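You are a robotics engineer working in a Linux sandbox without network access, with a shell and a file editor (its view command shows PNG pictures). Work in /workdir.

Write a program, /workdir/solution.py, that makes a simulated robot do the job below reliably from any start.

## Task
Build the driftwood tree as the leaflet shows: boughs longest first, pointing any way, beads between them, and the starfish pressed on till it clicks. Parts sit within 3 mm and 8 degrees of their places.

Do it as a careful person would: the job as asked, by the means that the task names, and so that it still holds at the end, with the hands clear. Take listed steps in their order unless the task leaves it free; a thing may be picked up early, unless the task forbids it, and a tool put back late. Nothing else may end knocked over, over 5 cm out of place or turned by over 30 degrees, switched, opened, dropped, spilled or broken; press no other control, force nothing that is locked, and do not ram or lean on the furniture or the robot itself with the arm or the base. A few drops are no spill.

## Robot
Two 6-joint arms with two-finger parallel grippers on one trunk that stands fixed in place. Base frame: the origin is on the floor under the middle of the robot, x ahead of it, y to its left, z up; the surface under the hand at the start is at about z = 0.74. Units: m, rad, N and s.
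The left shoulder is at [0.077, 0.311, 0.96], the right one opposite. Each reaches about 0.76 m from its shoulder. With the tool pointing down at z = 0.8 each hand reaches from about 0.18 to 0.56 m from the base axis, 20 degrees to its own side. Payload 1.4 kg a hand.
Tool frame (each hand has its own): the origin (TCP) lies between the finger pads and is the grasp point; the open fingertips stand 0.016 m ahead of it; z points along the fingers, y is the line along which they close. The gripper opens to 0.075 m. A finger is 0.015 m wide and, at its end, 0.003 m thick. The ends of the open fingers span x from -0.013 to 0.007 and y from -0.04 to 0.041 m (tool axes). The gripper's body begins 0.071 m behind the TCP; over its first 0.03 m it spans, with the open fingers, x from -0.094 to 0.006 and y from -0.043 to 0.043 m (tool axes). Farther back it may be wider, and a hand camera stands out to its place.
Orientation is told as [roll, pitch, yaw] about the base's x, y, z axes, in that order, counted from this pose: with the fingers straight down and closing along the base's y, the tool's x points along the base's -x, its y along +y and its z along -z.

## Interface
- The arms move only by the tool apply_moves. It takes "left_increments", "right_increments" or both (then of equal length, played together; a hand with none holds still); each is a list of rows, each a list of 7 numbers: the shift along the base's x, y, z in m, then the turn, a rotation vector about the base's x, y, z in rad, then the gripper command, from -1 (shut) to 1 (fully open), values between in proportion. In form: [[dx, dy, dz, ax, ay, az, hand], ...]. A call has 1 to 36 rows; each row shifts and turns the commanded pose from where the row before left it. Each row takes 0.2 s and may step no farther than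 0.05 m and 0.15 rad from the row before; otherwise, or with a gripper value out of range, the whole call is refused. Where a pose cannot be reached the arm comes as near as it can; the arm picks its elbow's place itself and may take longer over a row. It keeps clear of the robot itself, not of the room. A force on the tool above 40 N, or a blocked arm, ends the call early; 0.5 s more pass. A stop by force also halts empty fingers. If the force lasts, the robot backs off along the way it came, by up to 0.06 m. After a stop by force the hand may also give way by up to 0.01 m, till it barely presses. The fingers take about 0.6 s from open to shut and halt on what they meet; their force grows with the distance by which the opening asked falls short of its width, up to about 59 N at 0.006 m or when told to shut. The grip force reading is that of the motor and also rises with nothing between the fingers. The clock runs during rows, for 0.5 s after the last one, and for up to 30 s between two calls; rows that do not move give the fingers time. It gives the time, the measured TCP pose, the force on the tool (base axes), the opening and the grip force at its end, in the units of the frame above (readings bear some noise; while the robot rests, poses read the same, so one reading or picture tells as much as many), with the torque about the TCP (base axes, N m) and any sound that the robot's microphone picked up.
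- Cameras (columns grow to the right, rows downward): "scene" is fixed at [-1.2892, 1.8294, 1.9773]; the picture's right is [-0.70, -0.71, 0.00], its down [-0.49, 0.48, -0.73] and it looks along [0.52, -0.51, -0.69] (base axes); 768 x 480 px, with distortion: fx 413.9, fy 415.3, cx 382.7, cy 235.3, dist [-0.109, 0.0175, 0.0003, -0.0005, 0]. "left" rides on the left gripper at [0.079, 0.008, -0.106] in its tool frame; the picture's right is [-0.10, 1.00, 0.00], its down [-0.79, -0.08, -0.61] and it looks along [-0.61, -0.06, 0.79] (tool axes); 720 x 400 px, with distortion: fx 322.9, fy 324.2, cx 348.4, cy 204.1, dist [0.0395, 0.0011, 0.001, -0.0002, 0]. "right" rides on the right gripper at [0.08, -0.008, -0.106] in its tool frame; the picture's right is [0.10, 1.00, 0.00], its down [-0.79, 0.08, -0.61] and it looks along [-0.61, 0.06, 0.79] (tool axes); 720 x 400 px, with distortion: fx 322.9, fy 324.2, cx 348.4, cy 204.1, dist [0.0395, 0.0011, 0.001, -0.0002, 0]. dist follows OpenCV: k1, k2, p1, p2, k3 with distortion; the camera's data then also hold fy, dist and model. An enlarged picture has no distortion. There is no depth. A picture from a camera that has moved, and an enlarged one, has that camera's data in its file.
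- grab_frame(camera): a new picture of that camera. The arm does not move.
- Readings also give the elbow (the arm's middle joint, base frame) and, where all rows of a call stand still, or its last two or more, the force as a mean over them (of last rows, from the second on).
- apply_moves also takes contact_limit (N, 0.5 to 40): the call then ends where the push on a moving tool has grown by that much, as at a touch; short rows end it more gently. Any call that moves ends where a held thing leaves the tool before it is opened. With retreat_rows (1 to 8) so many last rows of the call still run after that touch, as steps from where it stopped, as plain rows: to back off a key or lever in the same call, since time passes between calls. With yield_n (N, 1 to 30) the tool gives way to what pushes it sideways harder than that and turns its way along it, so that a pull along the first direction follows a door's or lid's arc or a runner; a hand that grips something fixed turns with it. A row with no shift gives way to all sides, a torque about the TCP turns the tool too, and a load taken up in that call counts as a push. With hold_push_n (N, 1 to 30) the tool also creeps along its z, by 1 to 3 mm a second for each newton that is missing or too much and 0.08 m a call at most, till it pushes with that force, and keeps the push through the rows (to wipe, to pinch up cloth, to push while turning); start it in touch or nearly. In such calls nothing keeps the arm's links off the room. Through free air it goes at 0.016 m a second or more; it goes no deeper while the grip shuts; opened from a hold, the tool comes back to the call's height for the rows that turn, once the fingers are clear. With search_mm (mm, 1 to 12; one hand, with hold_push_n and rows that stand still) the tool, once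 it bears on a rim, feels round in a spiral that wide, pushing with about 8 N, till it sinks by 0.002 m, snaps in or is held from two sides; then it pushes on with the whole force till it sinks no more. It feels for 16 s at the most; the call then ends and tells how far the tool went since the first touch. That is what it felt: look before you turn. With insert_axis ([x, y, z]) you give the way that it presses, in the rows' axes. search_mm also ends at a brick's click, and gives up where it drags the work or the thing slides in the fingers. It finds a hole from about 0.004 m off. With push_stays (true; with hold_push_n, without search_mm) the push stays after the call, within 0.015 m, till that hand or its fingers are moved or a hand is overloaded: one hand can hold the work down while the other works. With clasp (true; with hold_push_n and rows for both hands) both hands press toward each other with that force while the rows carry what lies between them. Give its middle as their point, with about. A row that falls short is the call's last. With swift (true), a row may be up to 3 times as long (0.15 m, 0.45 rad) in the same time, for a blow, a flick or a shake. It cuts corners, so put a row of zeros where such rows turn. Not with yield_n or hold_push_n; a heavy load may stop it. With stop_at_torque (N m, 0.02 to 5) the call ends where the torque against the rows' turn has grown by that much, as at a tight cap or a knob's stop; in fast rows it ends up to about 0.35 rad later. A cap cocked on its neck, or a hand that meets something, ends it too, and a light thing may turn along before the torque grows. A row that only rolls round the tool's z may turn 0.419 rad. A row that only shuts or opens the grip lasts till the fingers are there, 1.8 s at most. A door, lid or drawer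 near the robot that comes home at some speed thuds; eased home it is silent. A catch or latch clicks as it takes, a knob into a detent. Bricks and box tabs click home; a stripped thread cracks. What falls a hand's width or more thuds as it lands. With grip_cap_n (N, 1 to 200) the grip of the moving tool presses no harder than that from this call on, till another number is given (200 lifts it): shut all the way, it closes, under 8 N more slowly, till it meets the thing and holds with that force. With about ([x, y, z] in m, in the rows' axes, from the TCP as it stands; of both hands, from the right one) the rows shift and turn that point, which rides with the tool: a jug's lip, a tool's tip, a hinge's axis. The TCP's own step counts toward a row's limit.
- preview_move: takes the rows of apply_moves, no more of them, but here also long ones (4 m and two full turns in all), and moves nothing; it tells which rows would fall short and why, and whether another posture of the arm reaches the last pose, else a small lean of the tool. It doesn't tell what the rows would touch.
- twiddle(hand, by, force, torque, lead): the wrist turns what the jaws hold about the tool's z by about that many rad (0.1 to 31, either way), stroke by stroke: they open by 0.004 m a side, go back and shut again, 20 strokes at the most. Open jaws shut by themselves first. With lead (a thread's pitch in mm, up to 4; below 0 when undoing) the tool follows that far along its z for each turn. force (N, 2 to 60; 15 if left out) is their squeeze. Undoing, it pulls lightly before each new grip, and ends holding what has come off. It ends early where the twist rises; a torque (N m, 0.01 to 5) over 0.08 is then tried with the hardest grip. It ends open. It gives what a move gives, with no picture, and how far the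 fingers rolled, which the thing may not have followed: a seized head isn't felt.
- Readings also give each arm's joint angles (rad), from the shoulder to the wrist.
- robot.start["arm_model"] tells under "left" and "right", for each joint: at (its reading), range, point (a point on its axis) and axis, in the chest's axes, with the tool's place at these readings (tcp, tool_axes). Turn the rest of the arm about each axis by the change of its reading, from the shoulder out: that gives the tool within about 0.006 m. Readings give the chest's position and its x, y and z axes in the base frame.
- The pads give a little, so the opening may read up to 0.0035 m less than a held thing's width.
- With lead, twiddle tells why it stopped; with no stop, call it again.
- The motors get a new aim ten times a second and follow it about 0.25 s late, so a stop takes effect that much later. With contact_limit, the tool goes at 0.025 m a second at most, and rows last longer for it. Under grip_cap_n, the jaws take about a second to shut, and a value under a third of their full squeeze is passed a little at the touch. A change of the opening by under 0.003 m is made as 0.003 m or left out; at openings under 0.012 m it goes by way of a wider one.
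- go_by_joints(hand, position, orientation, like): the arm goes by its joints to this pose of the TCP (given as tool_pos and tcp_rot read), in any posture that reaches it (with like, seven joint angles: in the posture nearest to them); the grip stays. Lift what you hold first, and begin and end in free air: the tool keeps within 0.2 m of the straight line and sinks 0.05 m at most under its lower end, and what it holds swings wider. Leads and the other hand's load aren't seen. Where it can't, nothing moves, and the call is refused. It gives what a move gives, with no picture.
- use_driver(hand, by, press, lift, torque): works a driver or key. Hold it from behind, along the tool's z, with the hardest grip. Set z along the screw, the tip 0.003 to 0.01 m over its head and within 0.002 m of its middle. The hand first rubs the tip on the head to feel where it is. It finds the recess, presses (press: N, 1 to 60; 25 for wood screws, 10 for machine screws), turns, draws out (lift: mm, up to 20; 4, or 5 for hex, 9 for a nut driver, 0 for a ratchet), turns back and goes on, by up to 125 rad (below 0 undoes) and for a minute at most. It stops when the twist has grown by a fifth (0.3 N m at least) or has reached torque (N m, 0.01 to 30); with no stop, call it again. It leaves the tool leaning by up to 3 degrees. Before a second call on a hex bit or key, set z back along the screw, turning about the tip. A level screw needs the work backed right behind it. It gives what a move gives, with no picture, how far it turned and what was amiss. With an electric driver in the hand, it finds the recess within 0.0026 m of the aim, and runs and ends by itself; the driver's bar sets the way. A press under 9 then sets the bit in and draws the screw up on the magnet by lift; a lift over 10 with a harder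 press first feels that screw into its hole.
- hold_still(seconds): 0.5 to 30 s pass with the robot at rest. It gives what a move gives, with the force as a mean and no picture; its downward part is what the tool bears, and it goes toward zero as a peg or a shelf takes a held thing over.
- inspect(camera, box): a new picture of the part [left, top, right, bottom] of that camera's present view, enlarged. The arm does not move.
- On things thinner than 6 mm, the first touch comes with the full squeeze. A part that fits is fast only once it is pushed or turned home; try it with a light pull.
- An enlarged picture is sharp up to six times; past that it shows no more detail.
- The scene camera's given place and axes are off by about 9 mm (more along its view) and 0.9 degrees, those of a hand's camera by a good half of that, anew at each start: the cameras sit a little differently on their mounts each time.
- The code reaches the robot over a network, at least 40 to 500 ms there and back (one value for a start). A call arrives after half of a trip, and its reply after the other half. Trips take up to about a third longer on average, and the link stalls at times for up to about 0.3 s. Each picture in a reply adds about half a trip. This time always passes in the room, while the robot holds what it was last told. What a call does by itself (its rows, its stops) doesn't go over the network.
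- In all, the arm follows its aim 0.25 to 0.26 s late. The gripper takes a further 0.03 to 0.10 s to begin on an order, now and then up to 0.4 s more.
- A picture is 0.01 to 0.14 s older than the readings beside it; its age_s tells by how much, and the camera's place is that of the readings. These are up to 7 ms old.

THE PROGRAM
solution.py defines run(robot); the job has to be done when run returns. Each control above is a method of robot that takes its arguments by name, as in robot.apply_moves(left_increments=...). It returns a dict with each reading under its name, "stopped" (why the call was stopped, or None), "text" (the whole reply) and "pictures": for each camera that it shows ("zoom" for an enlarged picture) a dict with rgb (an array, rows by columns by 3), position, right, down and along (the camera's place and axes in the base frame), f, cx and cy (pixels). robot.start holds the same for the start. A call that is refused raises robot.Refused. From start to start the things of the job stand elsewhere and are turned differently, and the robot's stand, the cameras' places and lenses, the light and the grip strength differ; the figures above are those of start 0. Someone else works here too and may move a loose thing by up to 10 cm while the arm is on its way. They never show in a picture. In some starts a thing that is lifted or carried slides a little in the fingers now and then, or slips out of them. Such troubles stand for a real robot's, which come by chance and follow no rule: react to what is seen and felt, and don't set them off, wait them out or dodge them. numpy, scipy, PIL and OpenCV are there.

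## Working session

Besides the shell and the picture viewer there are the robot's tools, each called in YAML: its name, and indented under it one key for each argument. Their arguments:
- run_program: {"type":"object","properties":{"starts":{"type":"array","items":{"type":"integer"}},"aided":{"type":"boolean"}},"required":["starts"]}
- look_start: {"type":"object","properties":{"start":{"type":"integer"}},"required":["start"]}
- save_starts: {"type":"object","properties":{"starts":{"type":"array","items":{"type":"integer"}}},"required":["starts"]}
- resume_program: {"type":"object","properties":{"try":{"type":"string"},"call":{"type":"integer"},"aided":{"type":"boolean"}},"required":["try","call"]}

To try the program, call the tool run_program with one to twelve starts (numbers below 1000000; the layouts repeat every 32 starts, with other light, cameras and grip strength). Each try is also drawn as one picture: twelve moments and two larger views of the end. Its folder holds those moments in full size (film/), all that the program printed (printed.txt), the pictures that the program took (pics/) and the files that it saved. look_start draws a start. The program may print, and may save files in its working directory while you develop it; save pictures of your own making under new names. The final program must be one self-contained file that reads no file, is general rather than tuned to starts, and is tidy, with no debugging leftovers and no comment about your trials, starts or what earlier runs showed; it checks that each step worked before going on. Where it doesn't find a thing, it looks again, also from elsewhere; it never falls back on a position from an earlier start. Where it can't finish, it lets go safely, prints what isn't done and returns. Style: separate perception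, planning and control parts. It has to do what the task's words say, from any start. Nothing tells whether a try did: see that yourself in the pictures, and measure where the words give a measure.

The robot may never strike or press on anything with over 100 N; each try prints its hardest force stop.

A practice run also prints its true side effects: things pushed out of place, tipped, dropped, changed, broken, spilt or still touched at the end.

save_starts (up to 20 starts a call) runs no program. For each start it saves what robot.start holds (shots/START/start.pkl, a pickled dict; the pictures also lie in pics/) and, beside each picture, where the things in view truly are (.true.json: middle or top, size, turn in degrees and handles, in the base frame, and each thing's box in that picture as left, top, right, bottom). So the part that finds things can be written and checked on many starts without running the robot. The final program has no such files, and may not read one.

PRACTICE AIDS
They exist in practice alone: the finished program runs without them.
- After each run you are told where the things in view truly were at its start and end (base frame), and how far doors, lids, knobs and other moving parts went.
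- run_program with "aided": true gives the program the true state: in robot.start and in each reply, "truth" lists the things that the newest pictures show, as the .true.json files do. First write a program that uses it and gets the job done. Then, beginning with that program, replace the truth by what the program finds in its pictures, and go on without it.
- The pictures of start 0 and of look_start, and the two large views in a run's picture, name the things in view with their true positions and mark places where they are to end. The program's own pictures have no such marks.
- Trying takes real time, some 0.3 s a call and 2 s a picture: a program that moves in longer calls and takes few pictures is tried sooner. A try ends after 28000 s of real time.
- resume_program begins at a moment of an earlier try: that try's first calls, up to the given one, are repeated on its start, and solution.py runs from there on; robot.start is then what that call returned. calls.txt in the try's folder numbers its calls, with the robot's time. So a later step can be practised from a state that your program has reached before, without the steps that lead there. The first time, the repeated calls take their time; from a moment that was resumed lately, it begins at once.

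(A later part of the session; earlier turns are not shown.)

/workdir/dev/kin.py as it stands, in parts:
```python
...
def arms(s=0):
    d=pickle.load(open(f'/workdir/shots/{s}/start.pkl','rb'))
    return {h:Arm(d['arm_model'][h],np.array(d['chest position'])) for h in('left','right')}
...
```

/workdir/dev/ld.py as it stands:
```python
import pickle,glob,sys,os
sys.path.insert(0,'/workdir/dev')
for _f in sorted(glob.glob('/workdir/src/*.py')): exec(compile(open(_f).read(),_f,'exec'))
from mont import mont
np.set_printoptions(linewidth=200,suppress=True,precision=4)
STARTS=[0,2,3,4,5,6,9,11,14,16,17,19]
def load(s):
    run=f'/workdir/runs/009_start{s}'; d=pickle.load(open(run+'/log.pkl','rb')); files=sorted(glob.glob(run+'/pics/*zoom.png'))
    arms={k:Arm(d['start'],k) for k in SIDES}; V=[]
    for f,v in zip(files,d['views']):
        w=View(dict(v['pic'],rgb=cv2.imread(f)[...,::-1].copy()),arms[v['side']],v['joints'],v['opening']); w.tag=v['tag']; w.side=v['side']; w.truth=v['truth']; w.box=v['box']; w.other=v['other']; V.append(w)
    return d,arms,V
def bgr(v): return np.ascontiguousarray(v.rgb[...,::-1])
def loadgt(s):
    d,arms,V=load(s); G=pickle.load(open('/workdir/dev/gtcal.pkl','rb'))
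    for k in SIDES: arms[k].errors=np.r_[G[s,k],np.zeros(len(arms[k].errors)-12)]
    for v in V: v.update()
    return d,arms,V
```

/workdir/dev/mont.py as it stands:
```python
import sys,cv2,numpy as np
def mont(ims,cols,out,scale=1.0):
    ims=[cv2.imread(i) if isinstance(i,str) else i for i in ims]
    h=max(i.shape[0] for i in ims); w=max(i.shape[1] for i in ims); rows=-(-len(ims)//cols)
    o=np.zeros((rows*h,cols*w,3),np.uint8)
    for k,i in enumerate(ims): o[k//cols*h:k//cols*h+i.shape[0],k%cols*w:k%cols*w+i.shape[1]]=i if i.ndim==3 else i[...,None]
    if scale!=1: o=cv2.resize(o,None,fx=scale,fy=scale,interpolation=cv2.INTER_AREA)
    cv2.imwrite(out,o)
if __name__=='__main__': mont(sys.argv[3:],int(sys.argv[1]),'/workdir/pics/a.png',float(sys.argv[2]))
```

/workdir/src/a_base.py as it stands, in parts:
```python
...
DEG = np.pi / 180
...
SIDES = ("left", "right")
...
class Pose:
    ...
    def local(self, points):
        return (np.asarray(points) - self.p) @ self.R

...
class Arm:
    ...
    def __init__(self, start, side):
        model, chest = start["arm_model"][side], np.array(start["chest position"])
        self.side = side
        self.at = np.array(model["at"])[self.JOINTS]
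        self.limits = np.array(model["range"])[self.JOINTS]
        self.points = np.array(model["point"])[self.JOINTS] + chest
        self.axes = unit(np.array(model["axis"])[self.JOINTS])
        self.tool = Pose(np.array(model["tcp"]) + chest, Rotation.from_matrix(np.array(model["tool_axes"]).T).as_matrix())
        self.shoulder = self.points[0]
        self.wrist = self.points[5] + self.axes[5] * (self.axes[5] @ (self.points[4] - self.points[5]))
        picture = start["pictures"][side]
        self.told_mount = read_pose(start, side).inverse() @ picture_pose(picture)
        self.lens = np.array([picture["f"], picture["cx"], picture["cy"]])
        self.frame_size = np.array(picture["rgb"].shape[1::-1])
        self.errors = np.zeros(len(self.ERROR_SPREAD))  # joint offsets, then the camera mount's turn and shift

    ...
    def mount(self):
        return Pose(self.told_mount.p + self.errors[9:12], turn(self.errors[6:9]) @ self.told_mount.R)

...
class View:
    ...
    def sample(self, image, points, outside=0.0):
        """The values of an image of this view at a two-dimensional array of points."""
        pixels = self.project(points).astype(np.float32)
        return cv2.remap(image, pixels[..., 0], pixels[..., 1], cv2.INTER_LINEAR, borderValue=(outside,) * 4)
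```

View /workdir/pics/a.png

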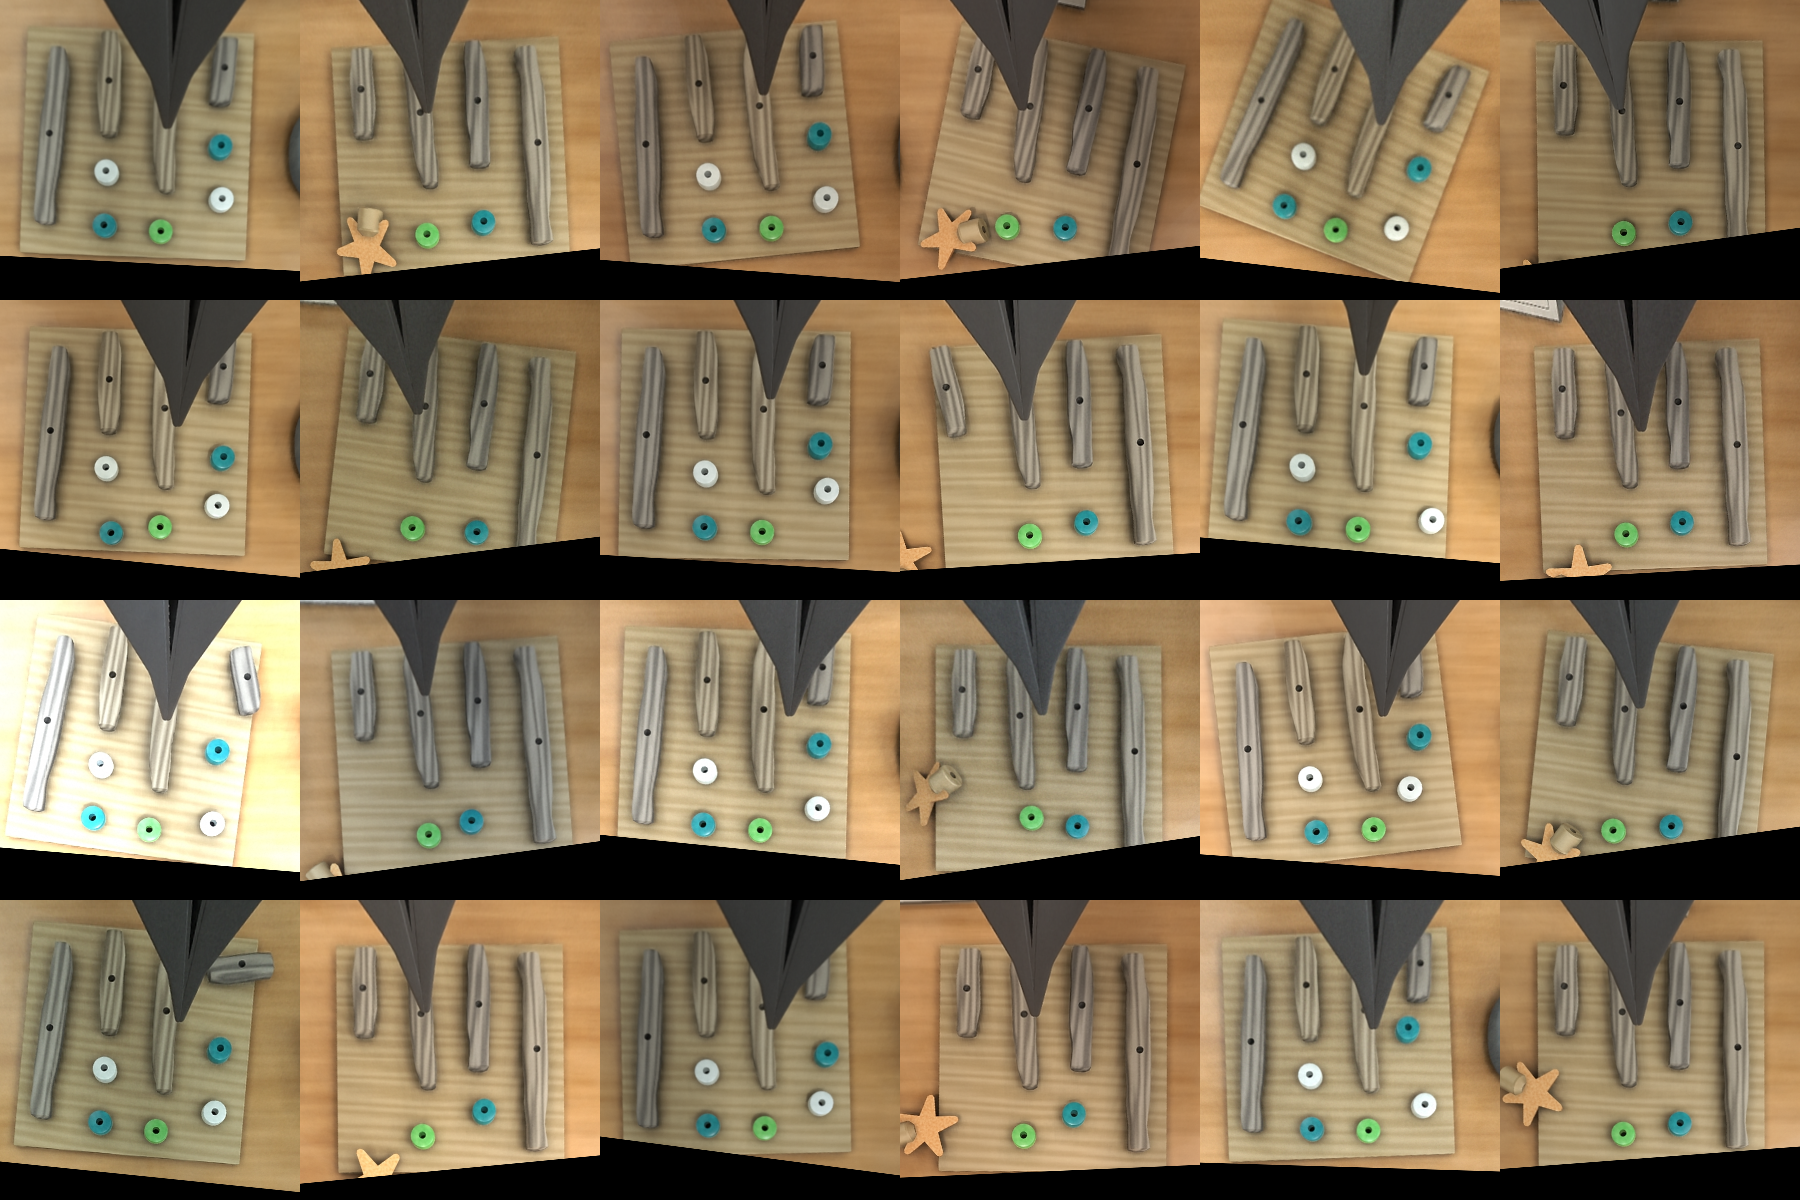

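```bash
cd /workdir && cat > dev/t3.py <<'E'
exec(open('/workdir/dev/ld.py').read())
ims=[]
for s in (0,9,14):
    d,arms,V=loadgt(s)
    ims+=[bgr(V[i]) for i in (0,3,20,21)]
ims+=[cv2.imread(f'/workdir/shots/{s}/pics/000_{k}.png') for s in (0,9) for k in SIDES]
mont(ims,4,'/workdir/pics/a.png',0.65)
E
python3 dev/t3.py; ls shots/0/pics
```

```text
000_left.json
000_left.png
000_left.true.json
000_right.json
000_right.png
000_right.true.json
000_scene.json
000_scene.png
000_scene.true.json
```

View /workdir/pics/a.png

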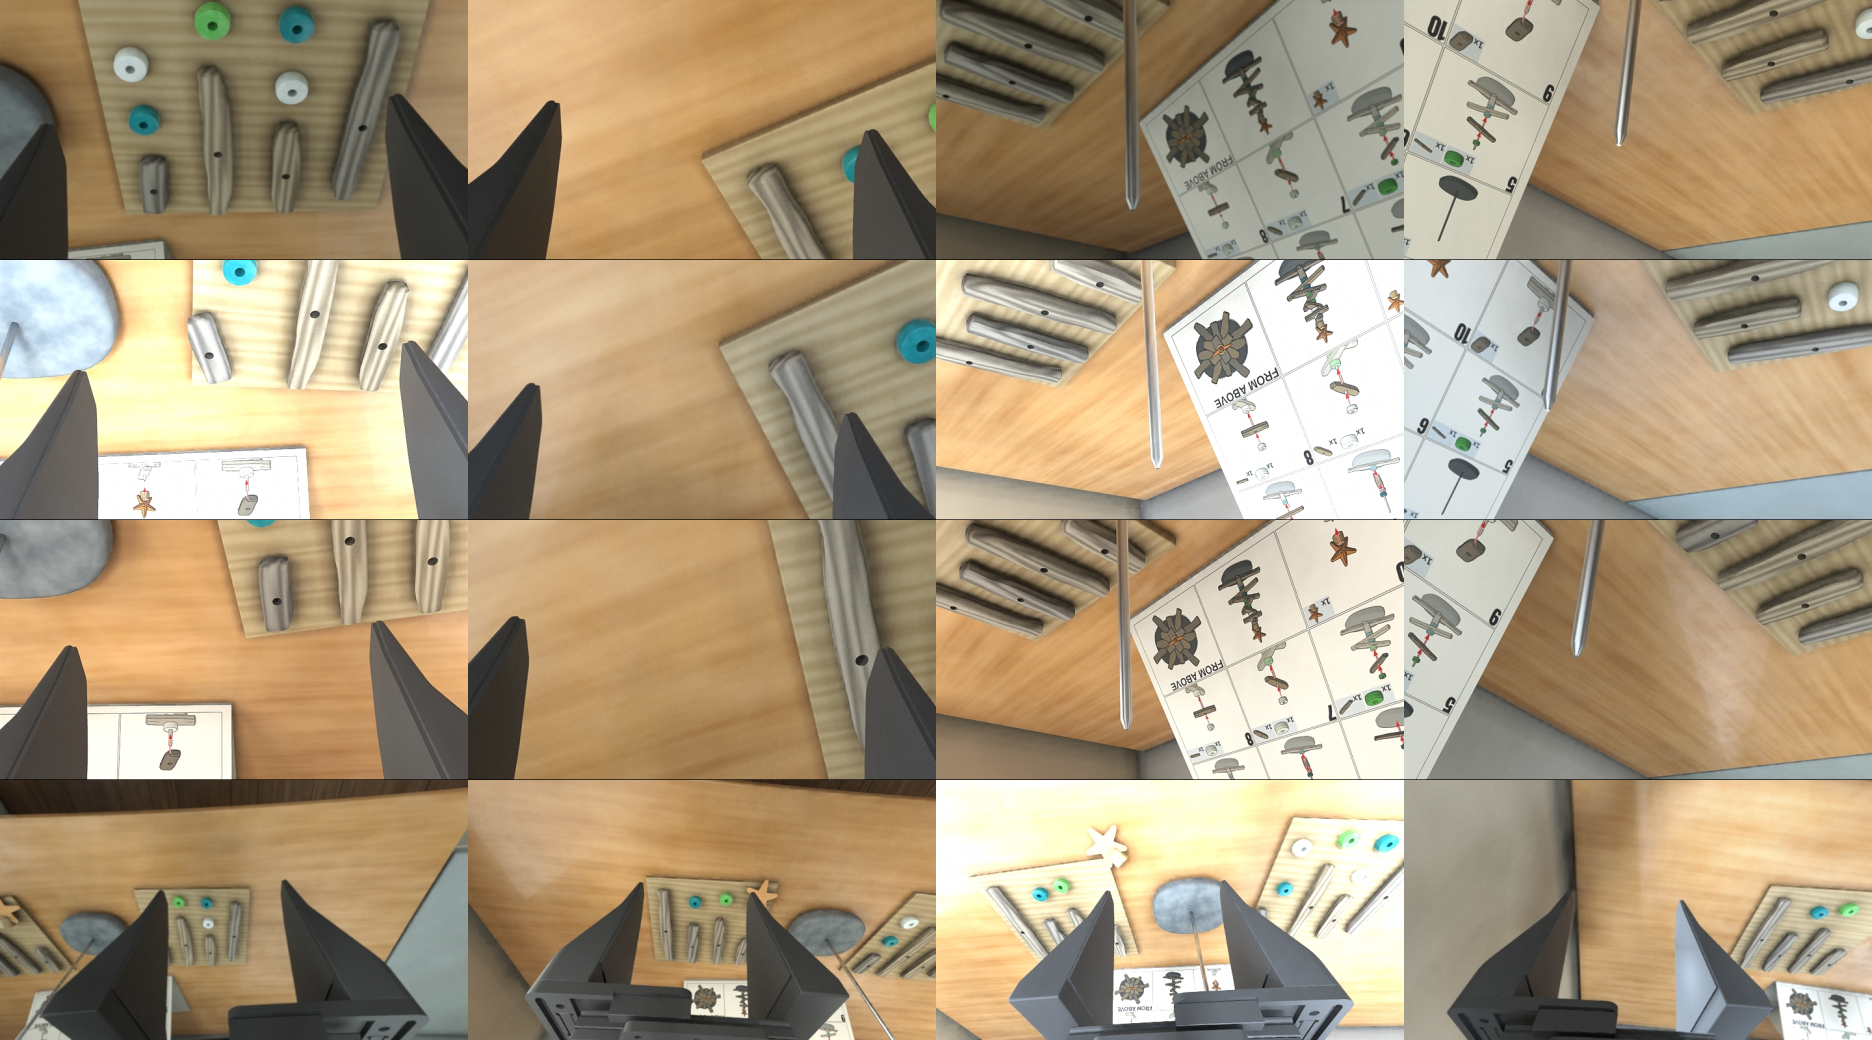

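```bash
cd /workdir
cat > dev/t4.py <<'E'
exec(open('/workdir/dev/ld.py').read())
import pickle
ims=[]
for s in (0,2):
    d,arms,V=loadgt(s)
    print(arms['left'].limits, arms['left'].points, arms['left'].wrist)
    st=pickle.load(open(f'/workdir/shots/{s}/start.pkl','rb'))
    for k in SIDES:
        p=st['pictures'][k]; im=np.ascontiguousarray(p['rgb'][...,::-1]); im=cv2.convertScaleAbs(im,alpha=1.6)
        K=np.array([[p['f'],0,p['cx']],[0,p['fy'],p['cy']],[0,0,1]]); im=cv2.undistort(im,K,np.array(p['dist']))
        a=arms[k]; print(s,k,a.errors[9:]*1e3)
        for sg in(-1,1):
            P=np.array([[.003,.0375,.016],[.003,.040,.016],[.006,.0375,-.02],[.006,.052,-.02],[.006,.0375,-.06],[.006,.075,-.06],[-.05,.0375,-.06],[-.005,.0375,.016]])*[1,sg,1]
            l=a.mount.local(P); u=l[:,:2]/l[:,2:]*a.lens[0]+a.lens[1:]
            for j,q in enumerate(u): cv2.circle(im,tuple(int(x) for x in q),2,(0,0,255),-1); cv2.putText(im,str(j),tuple(int(x)+3 for x in q),0,.4,(0,255,255))
        ims.append(im)
mont(ims,2,'/workdir/pics/a.png',1.0)
E
python3 dev/t4.py; ls runs/00[3-8]*/ | head -50
```

```text
[[-2.5831  3.0194]
 [-1.5359  2.0595]
 [ 0.0349  3.0543]
 [-1.5359  1.5359]
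 [ 0.0349  3.1067]
 [-2.0595  2.0595]] [[0.06   0.3    0.9191]
 [0.0765 0.3112 0.96  ]
 [0.0939 0.3231 1.2232]
 [0.2999 0.4633 1.2622]
 [0.333  0.4859 1.1885]
 [0.3004 0.4641 1.1529]] [0.3004 0.4637 1.1882]
0 left [-10.7371   6.039    4.4769]
0 right [ 4.1405 -2.5548 -1.2664]
[[-2.5831  3.0194]
 [-1.5359  2.0595]
 [ 0.0349  3.0543]
 [-1.5359  1.5359]
 [ 0.0349  3.1067]
 [-2.0595  2.0595]] [[0.06   0.3    0.9191]
 [0.0787 0.307  0.96  ]
 [0.1047 0.3168 1.2225]
 [0.3405 0.4052 1.2081]
 [0.3779 0.4193 1.1344]
 [0.3409 0.4059 1.0988]] [0.3408 0.4054 1.1342]
2 left [12.9991  2.5074 -0.6136]
2 right [ 2.9351 -4.8216 -3.4834]
runs/003_start0/:
calls.txt
film
film.png
pics
printed.txt
solution.py

runs/004_start0/:
calls.txt
film
film.png
pics
printed.txt
solution.py

runs/005_start0/:
calls.txt
film
film.png
pics
printed.txt
solution.py

runs/006_start0/:
calls.txt
film
film.png
log.pkl
pics
printed.txt
solution.py

runs/006_start2/:
calls.txt
film
film.png
log.pkl
pics
printed.txt
solution.py

runs/006_start6/:
calls.txt
film
film.png
log.pkl
pics
printed.txt
solution.py
```

View /workdir/pics/a.png

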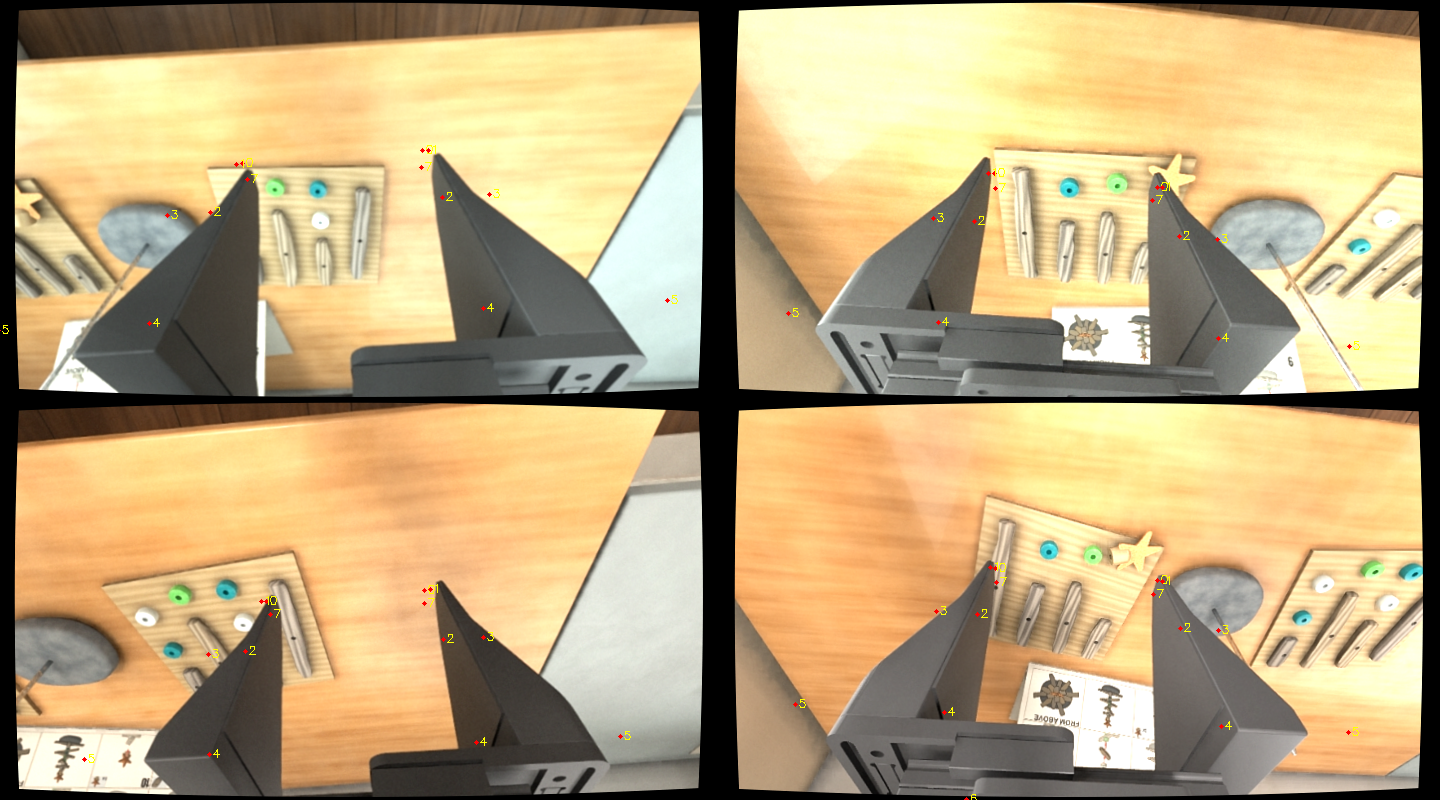

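```bash
cd /workdir && cat > dev/t5.py <<'E'
exec(open('/workdir/dev/ld.py').read())
def blur(im,s): return cv2.GaussianBlur(im,(0,0),s)
def grid(c,hx,hy,step,z):
    X,Y=np.meshgrid(c[0]+np.arange(-hx,hx,step),c[1]+np.arange(-hy,hy,step),indexing='ij'); return np.dstack([X,Y,np.full_like(X,z)])
rows=[]
for s in STARTS:
    d,arms,V=loadgt(s); T=d['start']['truth']; C=np.array([t['centre'] for t in T])
    for vi,v in enumerate(V):
        if v.tag not in('over','near'): continue
        G=grid([.5,.1],.25,.55,.001,.761); tone=np.log(v.rgb.astype(np.float32)+8); S=v.sample(tone,G); ok=v.sample(np.ones(tone.shape[:2],np.float32),G)>.99
        ok&=v.sample(blur((v.rgb[...,0].astype(int)-v.rgb[...,2]<8)&(v.rgb.max(2)<75*np.median(v.rgb[:150,:,0])/170)*1>0,3) if 0 else np.zeros(tone.shape[:2],np.float32),G)<.3
        L=blur(S.max(2),1.3); ring=np.min([np.roll(L,(int(round(6.5*np.cos(a))),int(round(6.5*np.sin(a)))),(0,1)) for a in np.arange(12)*np.pi/6],0)
        R=ring-L; R[cv2.erode(ok.astype(np.uint8),np.ones((25,25)))==0]=0
        pk=np.argwhere((R>0.04)&(R==cv2.dilate(R,np.ones((15,15)))))
        Lm=blur(S.mean(2),1.0); gx,gy=np.gradient(Lm)
        for i,j in pk:
            if min(i,j)<32 or i>G.shape[0]-33 or j>G.shape[1]-33: continue
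            p=G[i,j]; dd=np.linalg.norm(C[:,:2]-p[:2],axis=1); k=dd.argmin(); name=T[k]['name'].split()[0] if dd[k]<0.004 else 'none'
            w=np.s_[i-32:i+33,j-32:j+33]; U,W=np.mgrid[-32:33,-32:33]; r=np.hypot(U,W)
            col=np.median(S[w][(r>5.5)&(r<9)],0); far=np.median(S[w][(r>24)&(r<32)&ok[w]],0)
            g=(gx[w]+1j*gy[w]); m=(r>8)&(r<24)&ok[w]; coh=abs((g[m]**2).sum())/(abs(g[m])**2).sum()
            dist=np.linalg.norm(p-v.camera.p); el=np.arcsin((v.camera.p[2]-p[2])/dist)
            rows.append((s,vi,name,R[i,j],col[0]-col[1],col[1]-col[2],col.mean()-far.mean(),coh,dist/v.f*1e3/np.sin(el),el/DEG,(col[0]-col[2])-(far[0]-far[2]),dd[k]*1e3))
import pickle; pickle.dump(rows,open('/workdir/dev/rows.pkl','wb'))
for n in('driftwood','teal','green','white','none'):
    A=np.array([r[3:] for r in rows if r[2]==n and r[8]<2.2 and r[9]>30]); print(n,len(A)); print(np.percentile(A,[1,5,50,95,99],axis=0).round(2))
E
python3 dev/t5.py
```

```text
driftwood 432
[[ 0.13 -0.02  0.   -0.12  0.58  0.76 31.13 -0.33  0.  ]
 [ 0.33 -0.    0.04 -0.08  0.71  0.84 32.78 -0.28  0.  ]
 [ 0.77  0.05  0.12  0.04  0.9   1.19 46.88 -0.2   1.41]
 [ 1.16  0.12  0.2   0.16  0.94  2.09 57.94 -0.09  3.16]
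 [ 1.29  0.14  0.23  0.2   0.96  2.18 62.35 -0.04  3.61]]
teal 245
[[ 0.4  -1.18 -0.1  -0.42  0.04  0.59 32.3  -1.59  0.  ]
 [ 0.55 -1.14 -0.09 -0.41  0.08  0.63 35.27 -1.56  0.2 ]
 [ 0.8  -1.02 -0.03 -0.35  0.26  0.95 55.11 -1.44  1.41]
 [ 1.37 -0.76  0.01 -0.21  0.96  1.77 73.91 -1.02  3.16]
 [ 1.73 -0.43  0.02  0.01  0.97  2.04 79.9  -0.78  3.61]]
green 181
[[ 0.49 -0.58  0.23 -0.13  0.04  0.64 34.33 -0.36  0.  ]
 [ 0.51 -0.56  0.47 -0.12  0.09  0.67 36.01 -0.35  0.  ]
 [ 0.74 -0.51  0.59 -0.09  0.3   0.9  55.67 -0.32  1.41]
 [ 1.65 -0.43  0.63 -0.    0.96  1.64 77.34 -0.3   3.16]
 [ 1.87 -0.29  0.65  0.05  0.97  1.78 83.09 -0.24  3.61]]
white 162
[[ 0.19 -0.11 -0.    0.05  0.04  0.68 30.11 -0.52  0.  ]
 [ 0.42 -0.1  -0.    0.07  0.09  0.71 31.26 -0.47  0.  ]
 [ 0.71 -0.04  0.03  0.45  0.21  1.09 52.05 -0.41  2.  ]
 [ 1.11  0.    0.08  0.53  0.39  1.79 71.55 -0.19  3.61]
 [ 1.45  0.    0.08  0.55  0.48  2.03 74.62 -0.14  4.  ]]
none 9167
[[  0.04  -0.17  -0.    -0.83   0.04   0.66  30.63  -0.45  10.3 ]
 [  0.04  -0.06   0.06  -0.42   0.08   0.72  32.24  -0.23  13.04]
 [  0.06   0.1    0.25  -0.07   0.56   1.29  48.38  -0.02  36.67]
 [  0.17   0.25   0.4    0.12   0.95   2.06  67.2    0.09 138.24]
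 [  0.37   0.3    0.45   0.34   0.99   2.17  75.41   0.17 175.14]]
```

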